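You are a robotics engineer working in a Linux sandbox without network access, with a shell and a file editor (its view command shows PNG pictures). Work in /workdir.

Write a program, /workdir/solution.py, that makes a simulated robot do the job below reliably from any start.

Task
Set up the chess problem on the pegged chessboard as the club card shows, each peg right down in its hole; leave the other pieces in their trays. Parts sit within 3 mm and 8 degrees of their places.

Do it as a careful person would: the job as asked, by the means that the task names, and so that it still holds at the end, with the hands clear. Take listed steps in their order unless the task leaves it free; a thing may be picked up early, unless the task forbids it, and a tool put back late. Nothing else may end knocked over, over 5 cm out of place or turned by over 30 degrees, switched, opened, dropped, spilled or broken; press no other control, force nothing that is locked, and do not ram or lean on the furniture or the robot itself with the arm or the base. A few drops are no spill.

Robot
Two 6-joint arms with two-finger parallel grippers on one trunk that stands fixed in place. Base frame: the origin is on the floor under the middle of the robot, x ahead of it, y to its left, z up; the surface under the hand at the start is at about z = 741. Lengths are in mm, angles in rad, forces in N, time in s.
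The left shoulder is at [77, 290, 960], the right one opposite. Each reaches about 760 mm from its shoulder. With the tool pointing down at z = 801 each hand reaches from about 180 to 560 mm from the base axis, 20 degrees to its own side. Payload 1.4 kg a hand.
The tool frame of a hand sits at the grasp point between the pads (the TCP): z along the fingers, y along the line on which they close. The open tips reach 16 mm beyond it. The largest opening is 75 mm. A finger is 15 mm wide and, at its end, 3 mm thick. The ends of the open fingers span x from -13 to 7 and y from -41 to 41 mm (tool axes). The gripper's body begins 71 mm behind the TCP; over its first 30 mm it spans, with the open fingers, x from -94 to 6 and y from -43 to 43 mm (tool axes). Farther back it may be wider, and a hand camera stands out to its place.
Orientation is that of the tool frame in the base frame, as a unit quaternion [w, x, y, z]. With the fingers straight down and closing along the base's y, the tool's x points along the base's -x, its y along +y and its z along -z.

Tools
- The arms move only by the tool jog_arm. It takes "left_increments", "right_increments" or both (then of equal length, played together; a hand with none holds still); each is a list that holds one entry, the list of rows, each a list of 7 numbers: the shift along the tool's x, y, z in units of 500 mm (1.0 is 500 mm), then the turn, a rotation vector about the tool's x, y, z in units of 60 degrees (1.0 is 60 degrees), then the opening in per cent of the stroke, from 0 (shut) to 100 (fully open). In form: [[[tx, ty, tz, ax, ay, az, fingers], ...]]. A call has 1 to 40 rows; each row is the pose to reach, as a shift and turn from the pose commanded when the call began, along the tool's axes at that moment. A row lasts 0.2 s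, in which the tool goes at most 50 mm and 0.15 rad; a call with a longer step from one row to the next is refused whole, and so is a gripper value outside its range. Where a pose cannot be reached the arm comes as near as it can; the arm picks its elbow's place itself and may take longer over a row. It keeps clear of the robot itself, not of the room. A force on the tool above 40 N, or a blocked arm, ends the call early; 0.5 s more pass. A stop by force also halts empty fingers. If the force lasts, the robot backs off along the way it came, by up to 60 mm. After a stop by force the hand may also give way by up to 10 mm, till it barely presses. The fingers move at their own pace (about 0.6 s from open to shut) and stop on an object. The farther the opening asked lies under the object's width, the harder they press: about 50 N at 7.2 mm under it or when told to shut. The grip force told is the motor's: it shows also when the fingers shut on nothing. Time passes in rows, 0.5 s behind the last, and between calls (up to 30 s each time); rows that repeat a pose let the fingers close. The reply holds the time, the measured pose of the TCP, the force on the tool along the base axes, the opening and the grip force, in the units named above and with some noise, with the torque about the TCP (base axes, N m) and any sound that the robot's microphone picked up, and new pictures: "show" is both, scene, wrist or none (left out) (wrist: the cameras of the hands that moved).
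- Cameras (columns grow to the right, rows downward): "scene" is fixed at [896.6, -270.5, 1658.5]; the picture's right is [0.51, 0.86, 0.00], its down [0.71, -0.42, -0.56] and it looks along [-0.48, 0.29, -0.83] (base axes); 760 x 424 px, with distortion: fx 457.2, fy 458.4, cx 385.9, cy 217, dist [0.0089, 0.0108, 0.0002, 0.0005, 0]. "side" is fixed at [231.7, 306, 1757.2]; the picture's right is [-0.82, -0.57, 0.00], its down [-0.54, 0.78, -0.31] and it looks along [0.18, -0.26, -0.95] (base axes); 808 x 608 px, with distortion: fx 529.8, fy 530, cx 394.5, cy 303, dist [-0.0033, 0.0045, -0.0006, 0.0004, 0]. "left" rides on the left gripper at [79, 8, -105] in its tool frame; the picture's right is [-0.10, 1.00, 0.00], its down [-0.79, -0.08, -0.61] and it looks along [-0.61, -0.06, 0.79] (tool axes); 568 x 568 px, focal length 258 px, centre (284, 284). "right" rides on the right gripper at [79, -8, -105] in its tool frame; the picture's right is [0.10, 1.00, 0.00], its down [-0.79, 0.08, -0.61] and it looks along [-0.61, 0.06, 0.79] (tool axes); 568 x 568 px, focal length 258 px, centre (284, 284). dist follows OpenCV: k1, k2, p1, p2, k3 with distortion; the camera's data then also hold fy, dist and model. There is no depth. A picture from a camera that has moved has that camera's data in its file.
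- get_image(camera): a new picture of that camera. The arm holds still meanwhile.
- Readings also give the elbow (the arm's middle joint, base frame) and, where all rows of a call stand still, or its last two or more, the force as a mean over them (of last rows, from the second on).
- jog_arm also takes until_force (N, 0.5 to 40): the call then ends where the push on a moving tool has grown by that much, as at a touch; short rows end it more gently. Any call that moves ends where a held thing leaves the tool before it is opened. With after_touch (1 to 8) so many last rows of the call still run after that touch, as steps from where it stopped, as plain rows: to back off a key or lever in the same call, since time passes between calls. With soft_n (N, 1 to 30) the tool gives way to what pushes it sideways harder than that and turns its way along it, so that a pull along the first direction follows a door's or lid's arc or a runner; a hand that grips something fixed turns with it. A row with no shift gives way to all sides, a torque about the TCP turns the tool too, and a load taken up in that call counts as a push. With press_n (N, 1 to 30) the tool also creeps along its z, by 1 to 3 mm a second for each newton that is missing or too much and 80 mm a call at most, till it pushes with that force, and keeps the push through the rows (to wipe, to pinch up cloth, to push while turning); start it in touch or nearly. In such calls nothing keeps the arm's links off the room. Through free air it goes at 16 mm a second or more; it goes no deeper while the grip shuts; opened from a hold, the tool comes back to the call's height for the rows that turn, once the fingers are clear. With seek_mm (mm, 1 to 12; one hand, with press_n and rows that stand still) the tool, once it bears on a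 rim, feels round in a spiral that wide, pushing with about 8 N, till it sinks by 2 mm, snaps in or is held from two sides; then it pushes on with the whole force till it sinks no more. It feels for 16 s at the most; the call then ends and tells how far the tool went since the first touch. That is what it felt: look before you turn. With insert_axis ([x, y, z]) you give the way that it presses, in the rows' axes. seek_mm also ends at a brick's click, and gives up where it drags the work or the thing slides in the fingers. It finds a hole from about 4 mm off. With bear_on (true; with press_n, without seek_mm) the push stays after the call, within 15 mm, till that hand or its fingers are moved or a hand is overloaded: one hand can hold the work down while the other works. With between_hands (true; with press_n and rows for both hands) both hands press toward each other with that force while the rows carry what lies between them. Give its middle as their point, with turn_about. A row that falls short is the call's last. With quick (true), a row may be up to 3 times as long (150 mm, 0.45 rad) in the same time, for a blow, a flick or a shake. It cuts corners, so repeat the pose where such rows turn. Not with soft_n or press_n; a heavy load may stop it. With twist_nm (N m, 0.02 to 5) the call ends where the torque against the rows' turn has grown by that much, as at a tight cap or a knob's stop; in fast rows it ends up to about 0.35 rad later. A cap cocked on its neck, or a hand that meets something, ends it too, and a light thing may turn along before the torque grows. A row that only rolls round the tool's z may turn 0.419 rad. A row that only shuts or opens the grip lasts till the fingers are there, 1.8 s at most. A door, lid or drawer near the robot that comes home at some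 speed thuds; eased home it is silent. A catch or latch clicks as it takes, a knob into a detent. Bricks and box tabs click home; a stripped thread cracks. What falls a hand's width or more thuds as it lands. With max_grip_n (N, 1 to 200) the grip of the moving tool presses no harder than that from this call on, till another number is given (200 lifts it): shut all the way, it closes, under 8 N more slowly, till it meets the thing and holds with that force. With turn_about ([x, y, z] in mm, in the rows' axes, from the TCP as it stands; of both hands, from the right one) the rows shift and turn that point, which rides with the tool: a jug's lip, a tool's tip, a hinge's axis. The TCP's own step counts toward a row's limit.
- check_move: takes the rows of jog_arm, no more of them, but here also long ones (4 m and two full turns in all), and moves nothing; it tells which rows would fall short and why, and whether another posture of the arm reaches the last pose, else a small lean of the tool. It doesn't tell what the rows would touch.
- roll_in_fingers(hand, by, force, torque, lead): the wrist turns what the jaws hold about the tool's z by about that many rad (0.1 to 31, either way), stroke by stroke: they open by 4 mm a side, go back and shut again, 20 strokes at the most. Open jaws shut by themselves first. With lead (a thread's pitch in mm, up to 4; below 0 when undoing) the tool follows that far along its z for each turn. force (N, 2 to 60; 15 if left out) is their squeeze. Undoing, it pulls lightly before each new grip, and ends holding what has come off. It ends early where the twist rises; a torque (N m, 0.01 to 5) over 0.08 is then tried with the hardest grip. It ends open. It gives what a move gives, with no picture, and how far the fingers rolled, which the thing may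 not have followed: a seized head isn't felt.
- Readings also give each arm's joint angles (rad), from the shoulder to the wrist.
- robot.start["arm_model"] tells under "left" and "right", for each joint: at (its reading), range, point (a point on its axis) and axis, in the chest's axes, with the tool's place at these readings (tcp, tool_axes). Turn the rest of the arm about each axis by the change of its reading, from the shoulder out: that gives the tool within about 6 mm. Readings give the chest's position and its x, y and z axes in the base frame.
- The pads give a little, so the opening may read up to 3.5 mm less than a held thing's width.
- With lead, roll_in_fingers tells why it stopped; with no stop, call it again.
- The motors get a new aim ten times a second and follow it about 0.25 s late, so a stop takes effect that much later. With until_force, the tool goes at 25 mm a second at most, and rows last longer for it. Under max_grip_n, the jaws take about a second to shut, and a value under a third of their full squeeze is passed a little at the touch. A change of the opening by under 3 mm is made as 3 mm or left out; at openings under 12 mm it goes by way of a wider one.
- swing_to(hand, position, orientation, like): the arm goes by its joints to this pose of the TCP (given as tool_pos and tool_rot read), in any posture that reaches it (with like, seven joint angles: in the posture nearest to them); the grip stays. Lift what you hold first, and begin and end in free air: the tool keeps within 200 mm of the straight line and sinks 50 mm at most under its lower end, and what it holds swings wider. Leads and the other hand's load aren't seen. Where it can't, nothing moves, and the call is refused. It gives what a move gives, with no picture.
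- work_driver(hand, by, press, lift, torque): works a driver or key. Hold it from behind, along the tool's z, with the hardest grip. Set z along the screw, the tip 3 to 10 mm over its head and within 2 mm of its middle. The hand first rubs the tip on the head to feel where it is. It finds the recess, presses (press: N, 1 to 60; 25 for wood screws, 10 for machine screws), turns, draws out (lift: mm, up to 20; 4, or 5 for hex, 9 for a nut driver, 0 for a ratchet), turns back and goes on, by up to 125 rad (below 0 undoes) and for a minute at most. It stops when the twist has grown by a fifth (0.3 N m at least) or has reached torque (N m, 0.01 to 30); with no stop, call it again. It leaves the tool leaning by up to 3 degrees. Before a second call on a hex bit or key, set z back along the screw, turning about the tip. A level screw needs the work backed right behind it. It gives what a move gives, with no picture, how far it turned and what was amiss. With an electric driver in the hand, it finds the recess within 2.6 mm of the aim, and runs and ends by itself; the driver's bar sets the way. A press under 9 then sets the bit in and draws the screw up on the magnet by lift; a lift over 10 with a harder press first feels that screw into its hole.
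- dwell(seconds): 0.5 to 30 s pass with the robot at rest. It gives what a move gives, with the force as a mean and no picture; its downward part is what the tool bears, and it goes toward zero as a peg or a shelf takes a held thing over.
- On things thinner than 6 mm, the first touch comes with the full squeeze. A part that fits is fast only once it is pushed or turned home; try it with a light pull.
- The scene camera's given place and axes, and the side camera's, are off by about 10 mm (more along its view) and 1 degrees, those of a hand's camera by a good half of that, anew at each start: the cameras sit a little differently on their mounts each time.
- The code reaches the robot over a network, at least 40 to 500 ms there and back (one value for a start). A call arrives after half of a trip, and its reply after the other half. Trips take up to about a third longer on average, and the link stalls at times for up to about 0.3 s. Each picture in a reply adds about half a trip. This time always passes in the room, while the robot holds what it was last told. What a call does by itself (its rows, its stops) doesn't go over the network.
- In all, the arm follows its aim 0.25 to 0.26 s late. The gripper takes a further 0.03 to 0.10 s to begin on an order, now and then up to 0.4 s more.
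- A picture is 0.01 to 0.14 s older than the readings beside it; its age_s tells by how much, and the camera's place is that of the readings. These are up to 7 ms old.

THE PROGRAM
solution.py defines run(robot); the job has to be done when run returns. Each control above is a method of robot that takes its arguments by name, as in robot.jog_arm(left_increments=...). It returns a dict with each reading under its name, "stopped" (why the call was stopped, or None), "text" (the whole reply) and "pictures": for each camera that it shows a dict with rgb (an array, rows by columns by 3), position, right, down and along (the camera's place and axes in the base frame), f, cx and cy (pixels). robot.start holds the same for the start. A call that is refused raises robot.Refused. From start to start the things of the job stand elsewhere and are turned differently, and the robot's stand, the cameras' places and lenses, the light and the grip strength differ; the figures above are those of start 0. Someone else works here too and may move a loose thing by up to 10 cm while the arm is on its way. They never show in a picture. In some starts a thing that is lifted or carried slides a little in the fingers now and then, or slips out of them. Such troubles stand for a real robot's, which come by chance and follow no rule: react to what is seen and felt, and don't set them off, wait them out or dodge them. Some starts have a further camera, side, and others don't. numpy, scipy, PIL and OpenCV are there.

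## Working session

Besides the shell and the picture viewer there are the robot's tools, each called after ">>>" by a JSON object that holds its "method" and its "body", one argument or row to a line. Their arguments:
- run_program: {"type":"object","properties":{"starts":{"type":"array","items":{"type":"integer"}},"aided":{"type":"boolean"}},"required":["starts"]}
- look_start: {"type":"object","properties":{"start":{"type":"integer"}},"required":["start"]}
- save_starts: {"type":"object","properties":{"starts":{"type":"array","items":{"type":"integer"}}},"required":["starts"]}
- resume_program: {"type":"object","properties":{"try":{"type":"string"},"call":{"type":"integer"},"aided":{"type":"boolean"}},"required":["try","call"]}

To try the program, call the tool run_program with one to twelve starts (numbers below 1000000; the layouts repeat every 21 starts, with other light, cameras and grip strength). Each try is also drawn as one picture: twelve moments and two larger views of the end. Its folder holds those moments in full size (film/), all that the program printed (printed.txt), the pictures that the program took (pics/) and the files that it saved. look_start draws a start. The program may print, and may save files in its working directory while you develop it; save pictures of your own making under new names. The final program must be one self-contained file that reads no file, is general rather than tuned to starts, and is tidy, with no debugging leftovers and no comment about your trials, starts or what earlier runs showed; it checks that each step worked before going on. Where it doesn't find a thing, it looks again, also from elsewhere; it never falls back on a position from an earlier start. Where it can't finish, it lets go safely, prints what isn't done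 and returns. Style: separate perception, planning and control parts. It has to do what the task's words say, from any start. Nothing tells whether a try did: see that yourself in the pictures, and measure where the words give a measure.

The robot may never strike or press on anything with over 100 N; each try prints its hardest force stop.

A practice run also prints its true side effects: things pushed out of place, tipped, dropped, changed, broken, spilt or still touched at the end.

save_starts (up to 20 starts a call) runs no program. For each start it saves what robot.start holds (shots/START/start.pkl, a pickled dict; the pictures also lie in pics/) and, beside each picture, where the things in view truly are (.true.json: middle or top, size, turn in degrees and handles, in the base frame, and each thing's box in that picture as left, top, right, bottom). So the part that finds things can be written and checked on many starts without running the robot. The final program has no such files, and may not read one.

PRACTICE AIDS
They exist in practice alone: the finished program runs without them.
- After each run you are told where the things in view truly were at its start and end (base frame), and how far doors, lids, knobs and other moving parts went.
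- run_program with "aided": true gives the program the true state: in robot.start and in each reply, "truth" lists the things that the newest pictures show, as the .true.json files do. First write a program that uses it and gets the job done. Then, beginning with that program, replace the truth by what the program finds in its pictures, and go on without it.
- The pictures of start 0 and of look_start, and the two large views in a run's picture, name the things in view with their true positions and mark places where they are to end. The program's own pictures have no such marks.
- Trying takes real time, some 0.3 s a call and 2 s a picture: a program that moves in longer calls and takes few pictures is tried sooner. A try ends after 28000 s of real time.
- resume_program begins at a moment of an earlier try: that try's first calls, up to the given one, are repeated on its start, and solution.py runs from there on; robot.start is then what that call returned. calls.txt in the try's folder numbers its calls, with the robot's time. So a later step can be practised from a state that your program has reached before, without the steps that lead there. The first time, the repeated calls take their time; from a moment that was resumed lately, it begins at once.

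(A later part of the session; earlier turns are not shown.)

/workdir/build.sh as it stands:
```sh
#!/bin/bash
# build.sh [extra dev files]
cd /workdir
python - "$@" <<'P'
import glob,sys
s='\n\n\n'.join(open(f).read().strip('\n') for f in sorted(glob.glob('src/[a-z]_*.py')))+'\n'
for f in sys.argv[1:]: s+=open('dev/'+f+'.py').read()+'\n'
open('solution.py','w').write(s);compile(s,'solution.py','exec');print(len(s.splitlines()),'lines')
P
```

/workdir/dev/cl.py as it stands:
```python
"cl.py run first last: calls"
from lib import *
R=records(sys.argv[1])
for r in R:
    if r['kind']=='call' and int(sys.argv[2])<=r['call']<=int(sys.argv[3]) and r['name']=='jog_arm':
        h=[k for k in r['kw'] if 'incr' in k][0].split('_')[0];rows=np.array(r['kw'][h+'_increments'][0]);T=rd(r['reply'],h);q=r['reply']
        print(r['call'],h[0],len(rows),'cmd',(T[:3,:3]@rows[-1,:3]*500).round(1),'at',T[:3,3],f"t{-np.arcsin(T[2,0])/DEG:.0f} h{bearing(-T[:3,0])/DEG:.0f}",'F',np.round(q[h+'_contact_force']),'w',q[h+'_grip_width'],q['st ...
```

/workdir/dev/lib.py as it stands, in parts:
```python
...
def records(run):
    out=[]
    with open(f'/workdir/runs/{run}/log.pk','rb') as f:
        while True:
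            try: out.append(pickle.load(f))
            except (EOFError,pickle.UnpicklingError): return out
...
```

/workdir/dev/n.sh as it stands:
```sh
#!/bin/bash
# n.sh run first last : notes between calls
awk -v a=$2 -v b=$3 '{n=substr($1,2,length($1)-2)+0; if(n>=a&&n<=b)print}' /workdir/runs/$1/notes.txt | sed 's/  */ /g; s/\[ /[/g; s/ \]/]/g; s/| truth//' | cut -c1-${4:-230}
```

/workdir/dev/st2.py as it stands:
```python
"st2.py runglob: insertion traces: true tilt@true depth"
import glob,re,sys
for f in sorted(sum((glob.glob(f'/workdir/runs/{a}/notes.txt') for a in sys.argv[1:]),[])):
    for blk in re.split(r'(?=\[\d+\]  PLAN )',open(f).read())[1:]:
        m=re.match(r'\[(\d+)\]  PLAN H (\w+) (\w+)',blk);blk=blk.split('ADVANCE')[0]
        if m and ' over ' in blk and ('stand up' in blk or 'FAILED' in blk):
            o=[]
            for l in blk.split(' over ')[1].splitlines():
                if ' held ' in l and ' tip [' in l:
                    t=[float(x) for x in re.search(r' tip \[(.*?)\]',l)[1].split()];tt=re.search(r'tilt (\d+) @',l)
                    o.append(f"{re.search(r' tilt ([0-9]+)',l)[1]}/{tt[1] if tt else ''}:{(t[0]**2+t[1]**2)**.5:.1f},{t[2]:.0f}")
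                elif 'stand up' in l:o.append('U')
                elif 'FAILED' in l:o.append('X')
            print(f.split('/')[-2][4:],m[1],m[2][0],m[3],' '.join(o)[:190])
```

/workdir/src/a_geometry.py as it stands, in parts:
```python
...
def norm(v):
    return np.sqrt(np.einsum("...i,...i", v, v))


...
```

```bash
cd /workdir/dev && export OMP_NUM_THREADS=1 OPENBLAS_NUM_THREADS=1; cat > gf.py <<'E'
from lib import *
for d in sorted(sum((glob.glob('../runs/'+a) for a in sys.argv[1:]),[])):
    run=d.split('/')[-1];C=[r for r in records(run) if r['kind']=='call' and r['name']=='jog_arm'];o=[]
    for i,r in enumerate(C):
        h=list(r['kw'])[0].split('_')[0]
        if r['kw'].get('max_grip_n')==6:
            j=i
            while j+1<len(C) and C[j+1]['call']==C[j]['call']+1:j+=1
            o.append(f"{r['call']}:w{r['reply'][h+'_grip_width']:.0f} {C[i-1]['reply'][h+'_finger_force']:.0f}>{r['reply'][h+'_finger_force']:.0f}>{C[j]['reply'][h+'_finger_force']:.0f} F{max(norm(np.array(c['reply'][h+'_contact_force'][:2])) for c in C[i:j+1]):.0f};")
    print(run,*o[:12])
E
python gf.py '022*'; python st2.py '022*'; n=$(grep -m1 SETBACK ../runs/022_start2/notes.txt | sed 's/\[\([0-9]*\)\].*/\1/'); ./n.sh 022_start2 $((n-22)) $((n+12)) 200; python cl.py 022_start2 $((n-8)) $n
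```

```text
022_start2 328:w11 30>7>7 F6; 336:w11 7>7>7 F7;
start2 296 b pawn 9/7:0.4,3 9/7:0.8,-5 U 7/6:1.0,-8 U 6/4:1.3,-7 3/1:1.2,-10
[425] laid white queen [317.5 70.3 750.8] tilt 92 head -90  d[-2.1 0.6 0.8] tilt 92 @425
[425] ADVANCE d5 1 surprises 0 cpu 39
[429] PLAN H white queen [320.6 69.1 750.1] tilt 92 head -93  d[1. -0.6 0.1] tilt 92 @429 risk 1.6 left s 53.5 open 34 [319. 43. 759.6] tilt -28 head -93 roll -0 skew -0 pad [-2.6 0. 10.5] to [545. 18
[431] aim 0.83 shift [-0.1 0.2 -0.4] togo [-0.5 2.9 -56.3] lead [0.5 1.8 -0.1]
[433] aim 0.82 shift [0.2 0. -0.7] togo [-0. 1.7 -26.6] lead [-0.2 1.8 -0.5]
[439] aim 0.80 shift [-0.1 -0.1 -0.7] togo [-0.7 -1. -1.1] lead [0.6 -1.2 -2.7]
[442] aim 0.79 shift [-0.2 -0.1 -0.6] togo [-0.7 -0.9 -1.] lead [0.7 -3. -3.9]
[446] SETBACK the left arm stopped short (stopped in row 4 (left hand): the held thing left the tool; the commanded pose is now the measured one)
[446] RECOVER the left arm stopped short (stopped in row 4 (left hand): the held thing left the tool; the commanded pose is now the measured one)
[446] LOSE aim white queen [323.3 66.9 777.5] tilt 92 head -93  d[1.6 4.2 27.5] tilt 92 @446
[447] ADVANCE d5 2 surprises 0 cpu 45
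[455] found white queen [322.9 62. 750.] tilt 92 head -95  d[1.2 -0.7 0.] tilt 92 @455
[455] ADVANCE d5 3 surprises 0 cpu 47
438 l 2 cmd [-0.   0.  -1.2] at [292.2  56.4 765.6] t-25 h-93 F [-2.  2.  3.] w 33.8 
440 l 2 cmd [-0.6 -0.9 -1. ] at [291.8  56.5 765.2] t-25 h-93 F [-2.  1.  4.] w 33.8 
441 l 2 cmd [-0.  -1.1 -0.8] at [291.8  56.3 765.2] t-25 h-93 F [-2.  3.  4.] w 33.8 
443 l 3 cmd [0. 0. 0.] at [292.   57.  765.2] t-25 h-93 F [-2.  3.  3.] w 14.9 
444 l 7 cmd [-0.1 -0.1 20.1] at [293.5  53.4 778. ] t-24 h-93 F [-1. -1. -1.] w 14.9 
445 l 4 cmd [-0.1 -0.  14. ] at [294.3  53.5 792.6] t-24 h-93 F [-0.  1. -0.] w 0.0 stopped in row 4 (left hand): the held thing left the tool; the commanded pose is now the measured one
```

```bash
cd /workdir && ./build.sh hook trace
```

```text
2915 lines
```

>>> {"method": "run_program", "body": {
  "starts": [5,6,13,14,15,16,17,19,20],
  "aided": true
}}

```text
start 5: the program ran to its end; ended at 1180 s after 758 calls; force stops 0; side effects: none; picture: runs/023_start5/film.png
truly, at the start (base frame, mm): pegged chessboard middle [567.0, 154.0, 743.0], turned 173.0 degrees; white pegged king middle [456.0, 514.0, 748.0], turned 118.0 degrees; white pegged pawn middle [487.0, 460.0, 757.0], turned 69.0 degrees; white pegged knight middle [638.0, 532.0, 751.0], turned -112.0 degrees; white pegged queen middle [668.0, 445.0, 746.0], turned 170.0 degrees; black pegged pawn middle [442.0, -250.0, 757.0], turned 124.0 degrees; black pegged rook middle [468.0, -99.0, 746.0], turned 177.0 degrees; black pegged king middle [632.0, -170.0, 745.0], turned -38.0 degrees; black pegged pawn middle [562.0, -282.0, 757.0], turned 91.0 degrees; empty can middle [-8.0, -514.0, 950.0], turned 178.0 degrees; white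 pegged rook middle [531.0, 530.0, 762.0], turned -92.0 degrees; black pegged queen middle [508.0, -170.0, 769.0], turned -92.0 degrees; black pegged knight middle [576.0, -232.0, 764.0], turned -92.0 degrees; white pegged bishop middle [601.0, 527.0, 766.0], turned -92.0 degrees; white chessmen tray middle [594.0, 468.0, 741.0], turned -92.0 degrees; empty can middle [-93.0, -511.0, 950.0], turned 178.0 degrees
truly, at the end (base frame, mm): pegged chessboard middle [567.0, 154.0, 743.0], turned 173.0 degrees; white pegged king middle [505.0, 266.0, 779.0], turned -23.0 degrees; white pegged pawn middle [501.0, 237.0, 764.0], turned -15.0 degrees; white pegged knight middle [457.0, 121.0, 769.0], turned -19.0 degrees; white pegged queen middle [580.0, 137.0, 774.0], turned 78.0 degrees; black pegged pawn middle [483.0, 88.0, 764.0], turned 155.0 degrees; black pegged rook middle [539.0, 51.0, 767.0], turned 21.0 degrees; black pegged king middle [450.0, 62.0, 779.0], turned 71.0 degrees; black pegged pawn middle [453.0, 92.0, 764.0], turned 108.0 degrees; sandwich press switch middle [465.0, -578.0, 920.0], turned to -7.0 degrees (shut -7.0, open 7.0); black pegged queen middle [508.0, -170.0, 769.0], turned -92.0 degrees; black pegged knight middle [576.0, -232.0, 764.0], turned -92.0 degrees; empty can middle [-8.0, -514.0, 950.0], turned 178.0 degrees; white pegged rook middle [529.0, 528.0, 762.0], turned -91.0 degrees; black chessmen tray middle [573.0, -172.0, 741.0], turned -92.0 degrees; white chessmen tray middle [593.0, 467.0, 741.0], turned -91.0 degrees
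truly, parts that move: sandwich press switch turns from -7 (shut) to 7 (open) degrees: -7 at the start, -7 to -7 on the way, -7 at the end
Looking again, as things round the white knight aren't where they were.
The problem is set up.
stock d5: T H e8: T H g1: H g2: H miss miss miss miss g7: H h7: H h6: H ! H h8: T H inspect cpu 282

start 6: the program ran to its end; ended at 1748 s after 957 calls; force stops 0; side effects: none; picture: runs/023_start6/film.png
truly, at the start (base frame, mm): pegged chessboard middle [539.0, 88.0, 748.0], turned -90.0 degrees; white pegged king middle [510.0, 412.0, 779.0], turned -94.0 degrees; white pegged pawn middle [475.0, 499.0, 762.0], turned 62.0 degrees; white pegged knight middle [533.0, 306.0, 750.0], turned 95.0 degrees; white pegged queen middle [667.0, 303.0, 751.0], turned 121.0 degrees; black pegged pawn middle [410.0, -125.0, 762.0], turned 178.0 degrees; black pegged rook middle [437.0, -339.0, 751.0], turned 74.0 degrees; black pegged king middle [613.0, -230.0, 751.0], turned -3.0 degrees; black pegged pawn middle [525.0, -349.0, 762.0], turned -43.0 degrees; black pegged queen middle [465.0, -226.0, 774.0], turned -94.0 degrees; black chessmen tray middle [530.0, -231.0, 746.0], turned -94.0 degrees; black pegged knight middle [530.0, -291.0, 769.0], turned -94.0 degrees; white pegged rook middle [515.0, 472.0, 767.0], turned -94.0 degrees; white chessmen tray middle [575.0, 407.0, 746.0], turned -94.0 degrees; white pegged bishop middle [585.0, 467.0, 771.0], turned -94.0 degrees
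truly, at the end (base frame, mm): pegged chessboard middle [539.0, 88.0, 748.0], turned -90.0 degrees; white pegged king middle [434.0, 13.0, 784.0], turned -141.0 degrees; white pegged pawn middle [465.0, 13.0, 769.0], turned 2.0 degrees; white pegged knight middle [584.0, -16.0, 774.0], turned 67.0 degrees; white pegged queen middle [710.0, 363.0, 751.0], turned -12.0 degrees; black pegged pawn middle [615.0, -16.0, 769.0], turned 172.0 degrees; black pegged rook middle [644.0, 74.0, 772.0], turned -152.0 degrees; black pegged king middle [644.0, -17.0, 784.0], turned 151.0 degrees; black pegged pawn middle [615.0, 14.0, 769.0], turned -51.0 degrees; black pegged queen middle [465.0, -226.0, 774.0], turned -94.0 degrees; black pegged knight middle [530.0, -291.0, 769.0], turned -94.0 degrees; sandwich press switch middle [406.0, -632.0, 925.0], turned to -7.0 degrees (shut -7.0, open 7.0); black chessmen tray middle [530.0, -231.0, 746.0], turned -94.0 degrees; white pegged rook middle [515.0, 472.0, 767.0], turned -94.0 degrees; white chessmen tray middle [575.0, 407.0, 746.0], turned -94.0 degrees; white pegged bishop middle [585.0, 467.0, 771.0], turned -94.0 degrees
truly, parts that move: sandwich press switch turns from -7 (shut) to 7 (open) degrees: -7 at the start, -7 to -7 on the way, -7 at the end
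Looking again, as the left arm stopped short (stopped in row 7 (left hand): the held thing left the tool; the commanded pose is now the measured one).
Looking again, as things round the white queen aren't where they were.
Looking again, as there is no way for the white queen to d5.
Looking again, as there is no way for the white queen to d5.
Looking again, as there is no way for the white queen to d5.
Looking again, as there is no way for the white queen to d5.
Looking again, as there is no way for the white queen to d5.
Looking again, as there is no way for the white queen to d5.
Looking again, as there is no way for the white queen to d5.
Looking again, as there is no way for the white queen to d5.
Looking again, as there is no way for the white queen to d5.
Not done: no white queen is seen on d5.
stock h8: H h7: H e8: H miss g7: H h6: T H ! H d5: T ! S S S S S S g2: H g1: H stock inspect d5: ! ! ! stock inspect d5: ! ! ! stock inspect d5: ! ! ! cpu 393

start 13: the program ran to its end; ended at 2275 s after 1093 calls; force stops 0; side effects: none; picture: runs/023_start13/film.png
truly, at the start (base frame, mm): pegged chessboard middle [563.0, -57.0, 745.0], turned -102.0 degrees; white pegged king middle [465.0, 182.0, 747.0], turned -133.0 degrees; white pegged pawn middle [471.0, 270.0, 747.0], turned 70.0 degrees; white pegged knight middle [558.0, 140.0, 746.0], turned -72.0 degrees; white pegged queen middle [694.0, 179.0, 748.0], turned -25.0 degrees; black pegged pawn middle [447.0, -500.0, 758.0], turned -23.0 degrees; black pegged rook middle [409.0, -477.0, 750.0], turned -74.0 degrees; black pegged king middle [630.0, -448.0, 747.0], turned 21.0 degrees; black pegged pawn middle [539.0, -507.0, 758.0], turned 137.0 degrees; black pegged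 queen middle [486.0, -385.0, 771.0], turned -94.0 degrees; white pegged rook middle [538.0, 313.0, 764.0], turned -94.0 degrees; black chessmen tray middle [551.0, -390.0, 742.0], turned -94.0 degrees; black player clock key middle [171.0, 701.0, 780.0], slid to -0.0 (shut 0.0, open 3.0); black pegged knight middle [552.0, -450.0, 765.0], turned -94.0 degrees; clock reset key middle [116.0, 705.0, 777.0], slid to -0.0 (shut 0.0, open 3.0); white pegged bishop middle [608.0, 308.0, 767.0], turned -94.0 degrees
truly, at the end (base frame, mm): pegged chessboard middle [563.0, -57.0, 745.0], turned -102.0 degrees; white pegged king middle [407.0, -130.0, 764.0], turned 119.0 degrees; white pegged pawn middle [451.0, -133.0, 764.0], turned -47.0 degrees; white pegged knight middle [320.0, -71.0, 770.0], turned -164.0 degrees; white pegged queen middle [552.0, -82.0, 764.0], turned -39.0 degrees; black pegged pawn middle [620.0, -147.0, 765.0], turned -10.0 degrees; black pegged rook middle [662.0, -95.0, 769.0], turned 94.0 degrees; black pegged king middle [643.0, -182.0, 780.0], turned 102.0 degrees; black pegged pawn middle [613.0, -176.0, 765.0], turned 151.0 degrees; black pegged queen middle [486.0, -385.0, 771.0], turned -94.0 degrees; black chessmen tray middle [551.0, -390.0, 742.0], turned -94.0 degrees; black pegged knight middle [552.0, -450.0, 765.0], turned -94.0 degrees; white pegged rook middle [465.0, 61.0, 792.0], turned -156.0 degrees; white chessmen tray middle [428.0, -20.0, 773.0], turned -164.0 degrees; black player clock key middle [171.0, 701.0, 780.0], slid to -0.0 (shut 0.0, open 3.0); white pegged bishop middle [483.0, -6.0, 804.0], turned -164.0 degrees
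truly, parts that move: black player clock key slides from 0 (shut) to 3 (open) mm: -0 at the start, -0 to -0 on the way, -0 at the end; clock reset key slides from 0 (shut) to 3 (open) mm: -0 at the start, -0 to -0 on the way, -0 at the end; sandwich press switch turns from -7 (shut) to 7 (open) degrees: -7 at the start, -7 to -7 on the way, -7 at the end
Looking again, as the fingers don't get down to the white knight.
Looking again, as the fingers don't get down to the white knight.
Looking again, as the fingers don't get down to the white knight.
Looking again, as the white knight isn't in the fingers.
Looking again, as the fingers don't get down to the white knight.
Looking again, as things round the white knight aren't where they were.
Looking again, as the left arm stopped short (stopped in row 8 (left hand): the held thing left the tool; the commanded pose is now the measured one).
Looking again, as things round the white queen aren't where they were.
Looking again, as things round the white queen aren't where they were.
Looking again, as the white knight isn't found.
Looking again, as the left camera doesn't find the board.
Looking again, as the left camera doesn't find the board.
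Starting over, as the left camera doesn't find the board.
Looking again, as the left camera doesn't find the board.
Looking again, as the left camera doesn't find the board.
Starting over, as the left camera doesn't find the board.
Not done: the board, the trays or the card couldn't be made out.
stock e8: H h8: T H h7: H g7: H h6: T ! T ! S H ! T ! S S T ! T ! d5: T H ! H ! H ! H g2: T H g1: T H stock inspect h6: S T ! stock ! ! ! stock ! ! ! cpu 626

start 14: the program ran to its end; ended at 1086 s after 574 calls; force stops 0; side effects: none; picture: runs/023_start14/film.png
truly, at the start (base frame, mm): pegged chessboard middle [559.0, 34.0, 748.0], turned -86.0 degrees; white pegged king middle [455.0, 357.0, 779.0], turned -85.0 degrees; white pegged pawn middle [404.0, 351.0, 762.0], turned 171.0 degrees; white pegged knight middle [602.0, 344.0, 750.0], turned 154.0 degrees; white pegged queen middle [607.0, 420.0, 751.0], turned 113.0 degrees; black pegged pawn middle [503.0, -221.0, 764.0], turned -85.0 degrees; black pegged rook middle [513.0, -340.0, 767.0], turned -85.0 degrees; black pegged king middle [556.0, -412.0, 753.0], turned -109.0 degrees; black pegged pawn middle [519.0, -401.0, 762.0], turned 7.0 degrees; sandwich press switch middle [512.0, -691.0, 925.0], turned to -7.0 degrees (shut -7.0, open 7.0); black pegged queen middle [508.0, -281.0, 774.0], turned -85.0 degrees; white pegged rook middle [450.0, 417.0, 767.0], turned -85.0 degrees; black pegged knight middle [583.0, -335.0, 769.0], turned -85.0 degrees; white chessmen tray middle [519.0, 363.0, 746.0], turned -85.0 degrees; black chessmen tray middle [573.0, -275.0, 746.0], turned -85.0 degrees; white pegged bishop middle [519.0, 423.0, 771.0], turned -85.0 degrees
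truly, at the end (base frame, mm): pegged chessboard middle [559.0, 34.0, 748.0], turned -86.0 degrees; white pegged king middle [460.0, -47.0, 784.0], turned -135.0 degrees; white pegged pawn middle [490.0, -46.0, 769.0], turned 116.0 degrees; white pegged knight middle [611.0, -67.0, 774.0], turned 115.0 degrees; white pegged queen middle [573.0, 51.0, 780.0], turned 74.0 degrees; black pegged pawn middle [641.0, -65.0, 769.0], turned -77.0 degrees; black pegged rook middle [665.0, 27.0, 773.0], turned -43.0 degrees; black pegged king middle [671.0, -63.0, 784.0], turned -160.0 degrees; black pegged pawn middle [639.0, -35.0, 769.0], turned 8.0 degrees; white pegged rook middle [450.0, 417.0, 767.0], turned -85.0 degrees; white pegged bishop middle [519.0, 423.0, 771.0], turned -85.0 degrees; white chessmen tray middle [519.0, 363.0, 746.0], turned -85.0 degrees; black pegged queen middle [508.0, -281.0, 774.0], turned -85.0 degrees; black pegged knight middle [583.0, -335.0, 769.0], turned -85.0 degrees; black chessmen tray middle [573.0, -275.0, 746.0], turned -85.0 degrees; sandwich press switch middle [512.0, -691.0, 925.0], turned to -7.0 degrees (shut -7.0, open 7.0)
truly, parts that move: sandwich press switch turns from -7 (shut) to 7 (open) degrees: -7 at the start, -7 to -7 on the way, -7 at the end
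The problem is set up.
stock h8: T H h7: H e8: H g7: H h6: T H d5: T H g2: H miss g1: H inspect cpu 207

start 15: the program ran to its end; ended at 1200 s after 692 calls; force stops 0; side effects: none; picture: runs/023_start15/film.png
truly, at the start (base frame, mm): pegged chessboard middle [541.0, 74.0, 742.0], turned -92.0 degrees; white pegged king middle [393.0, 416.0, 748.0], turned 72.0 degrees; white pegged pawn middle [390.0, 336.0, 745.0], turned 75.0 degrees; white pegged knight middle [573.0, 473.0, 744.0], turned -119.0 degrees; white pegged queen middle [475.0, 272.0, 747.0], turned -11.0 degrees; black pegged pawn middle [459.0, -135.0, 756.0], turned -141.0 degrees; black pegged rook middle [451.0, -343.0, 746.0], turned 90.0 degrees; black pegged king middle [532.0, -382.0, 746.0], turned 6.0 degrees; black pegged pawn middle [547.0, -129.0, 747.0], turned -173.0 degrees; sandwich press switch middle [498.0, -656.0, 919.0], turned to -7.0 degrees (shut -7.0, open 7.0); empty can middle [21.0, -641.0, 949.0], turned -176.0 degrees; black pegged queen middle [499.0, -246.0, 768.0], turned -86.0 degrees; black pegged knight middle [573.0, -300.0, 763.0], turned -86.0 degrees; black chessmen tray middle [563.0, -241.0, 740.0], turned -86.0 degrees; white pegged rook middle [448.0, 452.0, 761.0], turned -86.0 degrees; white chessmen tray middle [517.0, 397.0, 740.0], turned -86.0 degrees
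truly, at the end (base frame, mm): pegged chessboard middle [541.0, 74.0, 742.0], turned -92.0 degrees; white pegged king middle [433.0, 3.0, 778.0], turned 48.0 degrees; white pegged pawn middle [464.0, 2.0, 763.0], turned -57.0 degrees; white pegged knight middle [582.0, -33.0, 768.0], turned 71.0 degrees; white pegged queen middle [556.0, 89.0, 774.0], turned 9.0 degrees; black pegged pawn middle [612.0, -33.0, 763.0], turned -162.0 degrees; black pegged rook middle [646.0, 55.0, 767.0], turned 118.0 degrees; black pegged king middle [643.0, -34.0, 778.0], turned 93.0 degrees; black pegged pawn middle [614.0, -3.0, 763.0], turned 174.0 degrees; white pegged rook middle [448.0, 452.0, 761.0], turned -86.0 degrees; black pegged queen middle [499.0, -246.0, 768.0], turned -86.0 degrees; white chessmen tray middle [517.0, 397.0, 740.0], turned -86.0 degrees; black pegged knight middle [573.0, -301.0, 763.0], turned -86.0 degrees; white pegged bishop middle [517.0, 458.0, 765.0], turned -86.0 degrees; black chessmen tray middle [564.0, -242.0, 740.0], turned -86.0 degrees; sandwich press switch middle [498.0, -656.0, 919.0], turned to -7.0 degrees (shut -7.0, open 7.0)
truly, parts that move: sandwich press switch turns from -7 (shut) to 7 (open) degrees: -7 at the start, -7 to -7 on the way, -7 at the end
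Looking again, as the fingers don't get down to the black rook.
Looking again, as the fingers don't get down to the black pawn.
The problem is set up.
stock h8: T H e8: T ! T H h7: H g7: H ! H h6: T H d5: H g2: T H g1: H inspect cpu 328

start 16: the program ran to its end; ended at 2081 s after 1043 calls; force stops 0; side effects: none; picture: runs/023_start16/film.png
truly, at the start (base frame, mm): pegged chessboard middle [574.0, 77.0, 754.0], turned -89.0 degrees; white pegged king middle [406.0, 472.0, 757.0], turned -47.0 degrees; white pegged pawn middle [435.0, 370.0, 768.0], turned 69.0 degrees; white pegged knight middle [605.0, 356.0, 756.0], turned 29.0 degrees; white pegged queen middle [521.0, 278.0, 757.0], turned -104.0 degrees; black pegged pawn middle [430.0, -345.0, 768.0], turned -36.0 degrees; black pegged rook middle [465.0, -153.0, 757.0], turned 87.0 degrees; black pegged king middle [532.0, -154.0, 757.0], turned -89.0 degrees; black pegged pawn middle [563.0, -435.0, 751.0], turned 1.0 degrees; sandwich press switch middle [496.0, -667.0, 931.0], turned to -7.0 degrees (shut -7.0, open 7.0); empty can middle [20.0, -641.0, 961.0], turned -177.0 degrees; black pegged queen middle [506.0, -257.0, 780.0], turned -87.0 degrees; black pegged knight middle [579.0, -313.0, 775.0], turned -87.0 degrees; empty can middle [-65.0, -646.0, 961.0], turned -177.0 degrees; black chessmen tray middle [571.0, -254.0, 752.0], turned -87.0 degrees; white pegged rook middle [471.0, 442.0, 773.0], turned -87.0 degrees
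truly, at the end (base frame, mm): pegged chessboard middle [574.0, 77.0, 754.0], turned -89.0 degrees; white pegged king middle [470.0, 0.0, 790.0], turned -69.0 degrees; white pegged pawn middle [501.0, 1.0, 775.0], turned 138.0 degrees; white pegged knight middle [621.0, -28.0, 780.0], turned 130.0 degrees; white pegged queen middle [589.0, 92.0, 785.0], turned -147.0 degrees; black pegged pawn middle [650.0, -27.0, 775.0], turned 33.0 degrees; black pegged rook middle [680.0, 63.0, 778.0], turned -114.0 degrees; black pegged king middle [681.0, -27.0, 790.0], turned -67.0 degrees; black pegged pawn middle [650.0, 3.0, 775.0], turned 77.0 degrees; white pegged rook middle [473.0, 446.0, 773.0], turned -88.0 degrees; black pegged queen middle [509.0, -253.0, 780.0], turned -88.0 degrees; white chessmen tray middle [541.0, 389.0, 752.0], turned -88.0 degrees; white pegged bishop middle [543.0, 449.0, 777.0], turned -88.0 degrees; black pegged knight middle [580.0, -311.0, 775.0], turned -88.0 degrees; black chessmen tray middle [574.0, -251.0, 752.0], turned -88.0 degrees; sandwich press switch middle [496.0, -667.0, 931.0], turned to -7.0 degrees (shut -7.0, open 7.0)
truly, parts that move: sandwich press switch turns from -7 (shut) to 7 (open) degrees: -7 at the start, -7 to -7 on the way, -7 at the end
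Looking again, as the fingers don't get down to the black rook.
Looking again, as the fingers don't get down to the black rook.
Looking again, as the fingers don't get down to the black rook.
Looking again, as the fingers don't get down to the black rook.
Looking again, as the right arm stopped short (stopped in row 7 (right hand): the held thing left the tool; the commanded pose is now the measured one).
Looking again, as the fingers don't get down to the black rook.
Looking again, as things round the black knight aren't where they were.
Looking again, as the fingers don't get down to the white queen.
Looking again, as the left arm stopped short (stopped in row 7 (left hand): the held thing left the tool; the commanded pose is now the measured one).
The problem is set up.
stock h8: T ! T ! T ! T ! T ! T ! T T ! stock h8: T T H h7: H e8: H g7: T H h6: T H d5: S T ! T H ! T H g2: H miss g1: H inspect cpu 490

start 17: the program ran to its end; ended at 1157 s after 650 calls; force stops 0; side effects: none; picture: runs/023_start17/film.png
truly, at the start (base frame, mm): pegged chessboard middle [526.0, 165.0, 750.0], turned -78.0 degrees; white pegged king middle [394.0, 460.0, 752.0], turned -40.0 degrees; white pegged pawn middle [397.0, 530.0, 763.0], turned 134.0 degrees; white pegged knight middle [584.0, 480.0, 751.0], turned 10.0 degrees; white pegged queen middle [566.0, 556.0, 753.0], turned 32.0 degrees; black pegged pawn middle [442.0, -85.0, 763.0], turned -109.0 degrees; black pegged rook middle [463.0, -256.0, 753.0], turned -113.0 degrees; black pegged king middle [625.0, -216.0, 755.0], turned -58.0 degrees; black pegged pawn middle [629.0, -73.0, 763.0], turned -51.0 degrees; sandwich press switch middle [492.0, -559.0, 927.0], turned to -7.0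 degrees (shut -7.0, open 7.0); empty can middle [15.0, -543.0, 956.0], turned -176.0 degrees; black pegged queen middle [495.0, -149.0, 776.0], turned -86.0 degrees; white pegged rook middle [448.0, 549.0, 769.0], turned -86.0 degrees; black pegged knight middle [569.0, -204.0, 770.0], turned -86.0 degrees; white chessmen tray middle [516.0, 494.0, 747.0], turned -86.0 degrees; empty can middle [-70.0, -548.0, 956.0], turned -176.0 degrees
truly, at the end (base frame, mm): pegged chessboard middle [526.0, 165.0, 750.0], turned -78.0 degrees; white pegged king middle [439.0, 70.0, 785.0], turned -54.0 degrees; white pegged pawn middle [467.0, 76.0, 770.0], turned 67.0 degrees; white pegged knight middle [591.0, 71.0, 775.0], turned 124.0 degrees; white pegged queen middle [538.0, 183.0, 781.0], turned 22.0 degrees; black pegged pawn middle [615.0, 106.0, 770.0], turned -113.0 degrees; black pegged rook middle [632.0, 171.0, 774.0], turned 55.0 degrees; black pegged king middle [650.0, 83.0, 785.0], turned 28.0 degrees; black pegged pawn middle [621.0, 77.0, 770.0], turned 7.0 degrees; white pegged rook middle [456.0, 550.0, 769.0], turned -86.0 degrees; sandwich press switch middle [492.0, -559.0, 927.0], turned to -7.0 degrees (shut -7.0, open 7.0); black pegged queen middle [495.0, -149.0, 776.0], turned -86.0 degrees; white chessmen tray middle [526.0, 495.0, 747.0], turned -86.0 degrees; black pegged knight middle [569.0, -204.0, 770.0], turned -86.0 degrees; white pegged bishop middle [526.0, 556.0, 772.0], turned -86.0 degrees; empty can middle [15.0, -543.0, 956.0], turned -176.0 degrees
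truly, parts that move: sandwich press switch turns from -7 (shut) to 7 (open) degrees: -7 at the start, -7 to -7 on the way, -7 at the end
Looking again, as the white queen isn't seen in the fingers.
Looking again, as the left arm stopped short (stopped in row 2 (left hand): the held thing left the tool; the commanded pose is now the measured one).
The problem is set up.
stock h8: T H h7: H e8: T H g7: H h6: H d5: H ! H g2: H g1: H ! T H inspect cpu 248

start 19: the program ran to its end; ended at 1519 s after 704 calls; force stops 0; side effects: none; picture: runs/023_start19/film.png
truly, at the start (base frame, mm): pegged chessboard middle [585.0, 133.0, 756.0], turned -94.0 degrees; white pegged king middle [468.0, 423.0, 758.0], turned -34.0 degrees; white pegged pawn middle [457.0, 475.0, 758.0], turned 106.0 degrees; white pegged knight middle [669.0, 493.0, 758.0], turned -19.0 degrees; white pegged queen middle [558.0, 341.0, 759.0], turned -73.0 degrees; black pegged pawn middle [494.0, -74.0, 770.0], turned -89.0 degrees; black pegged rook middle [426.0, -311.0, 763.0], turned -4.0 degrees; black pegged king middle [547.0, -293.0, 758.0], turned -103.0 degrees; black pegged pawn middle [535.0, -23.0, 753.0], turned 178.0 degrees; sandwich press switch middle [452.0, -596.0, 933.0], turned to -7.0 degrees (shut -7.0, open 7.0); empty can middle [-21.0, -529.0, 963.0], turned 178.0 degrees; black pegged queen middle [498.0, -189.0, 782.0], turned -92.0 degrees; black pegged knight middle [565.0, -252.0, 777.0], turned -92.0 degrees; white pegged rook middle [524.0, 511.0, 775.0], turned -92.0 degrees; black chessmen tray middle [563.0, -191.0, 754.0], turned -92.0 degrees; sandwich press plate middle [557.0, -714.0, 998.0], turned to -0.0 degrees (shut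 0.0, open 100.0)
truly, at the end (base frame, mm): pegged chessboard middle [585.0, 133.0, 756.0], turned -94.0 degrees; white pegged king middle [476.0, 65.0, 792.0], turned 78.0 degrees; white pegged pawn middle [505.0, 63.0, 777.0], turned 160.0 degrees; white pegged knight middle [623.0, 26.0, 782.0], turned 99.0 degrees; white pegged queen middle [601.0, 147.0, 787.0], turned -25.0 degrees; black pegged pawn middle [653.0, 24.0, 777.0], turned -65.0 degrees; black pegged rook middle [689.0, 111.0, 780.0], turned 23.0 degrees; black pegged king middle [683.0, 22.0, 792.0], turned -9.0 degrees; black pegged pawn middle [655.0, 54.0, 777.0], turned -8.0 degrees; sandwich press switch middle [452.0, -596.0, 933.0], turned to -7.0 degrees (shut -7.0, open 7.0); black pegged queen middle [498.0, -189.0, 782.0], turned -92.0 degrees; black pegged knight middle [565.0, -251.0, 777.0], turned -92.0 degrees; white pegged rook middle [524.0, 510.0, 775.0], turned -92.0 degrees; black chessmen tray middle [563.0, -191.0, 754.0], turned -92.0 degrees; empty can middle [-21.0, -529.0, 963.0], turned 178.0 degrees; white chessmen tray middle [587.0, 448.0, 754.0], turned -92.0 degrees
truly, parts that move: sandwich press switch turns from -7 (shut) to 7 (open) degrees: -7 at the start, -7 to -7 on the way, -7 at the end; sandwich press plate turns from 0 (shut) to 100 (open) degrees: -0 at the start, -0 to -0 on the way, -0 at the end
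Looking again, as the fingers don't get down to the black pawn.
The problem is set up.
stock h8: S T H e8: T H h7: H g7: S T ! T H h6: T H d5: T H g2: T H g1: H inspect cpu 349

start 20: the program ran to its end; ended at 1654 s after 817 calls; force stops 0; side effects: none; picture: runs/023_start20/film.png
truly, at the start (base frame, mm): pegged chessboard middle [583.0, -7.0, 758.0], turned -87.0 degrees; white pegged king middle [445.0, 340.0, 760.0], turned 178.0 degrees; white pegged pawn middle [448.0, 246.0, 771.0], turned 138.0 degrees; white pegged knight middle [628.0, 242.0, 759.0], turned 171.0 degrees; white pegged queen middle [541.0, 181.0, 760.0], turned 138.0 degrees; black pegged pawn middle [455.0, -198.0, 771.0], turned -172.0 degrees; black pegged rook middle [501.0, -378.0, 777.0], turned -89.0 degrees; black pegged king middle [656.0, -251.0, 760.0], turned -74.0 degrees; black pegged pawn middle [568.0, -419.0, 771.0], turned -54.0 degrees; black pegged queen middle [501.0, -318.0, 784.0], turned -89.0 degrees; white pegged rook middle [495.0, 382.0, 777.0], turned -89.0 degrees; black chessmen tray middle [566.0, -317.0, 755.0], turned -89.0 degrees; black pegged knight middle [571.0, -377.0, 778.0], turned -89.0 degrees; white pegged bishop middle [565.0, 383.0, 780.0], turned -89.0 degrees; white chessmen tray middle [560.0, 323.0, 755.0], turned -89.0 degrees
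truly, at the end (base frame, mm): pegged chessboard middle [583.0, -7.0, 758.0], turned -87.0 degrees; white pegged king middle [481.0, -87.0, 793.0], turned 83.0 degrees; white pegged pawn middle [512.0, -86.0, 778.0], turned -54.0 degrees; white pegged knight middle [633.0, -110.0, 783.0], turned 122.0 degrees; white pegged queen middle [597.0, 9.0, 789.0], turned 86.0 degrees; black pegged pawn middle [662.0, -108.0, 778.0], turned -169.0 degrees; black pegged rook middle [688.0, -17.0, 782.0], turned -55.0 degrees; black pegged king middle [692.0, -108.0, 793.0], turned 73.0 degrees; black pegged pawn middle [661.0, -79.0, 778.0], turned -44.0 degrees; white pegged rook middle [471.0, 366.0, 777.0], turned -74.0 degrees; black pegged queen middle [501.0, -318.0, 784.0], turned -89.0 degrees; white pegged bishop middle [540.0, 381.0, 780.0], turned -77.0 degrees; black chessmen tray middle [566.0, -317.0, 755.0], turned -89.0 degrees; white chessmen tray middle [549.0, 322.0, 755.0], turned -77.0 degrees; black pegged knight middle [571.0, -377.0, 778.0], turned -90.0 degrees; sandwich press switch middle [474.0, -727.0, 934.0], turned to -7.0 degrees (shut -7.0, open 7.0)
truly, parts that move: sandwich press switch turns from -7 (shut) to 7 (open) degrees: -7 at the start, -7 to -7 on the way, -7 at the end
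Looking again, as the left arm stopped short (stopped in row 4 (left hand): the held thing left the tool; the commanded pose is now the measured one).
The problem is set up.
stock h8: T H h7: H e8: H g7: H h6: T H d5: H g2: stock inspect g2: H ! T H g1: T H inspect cpu 344
```

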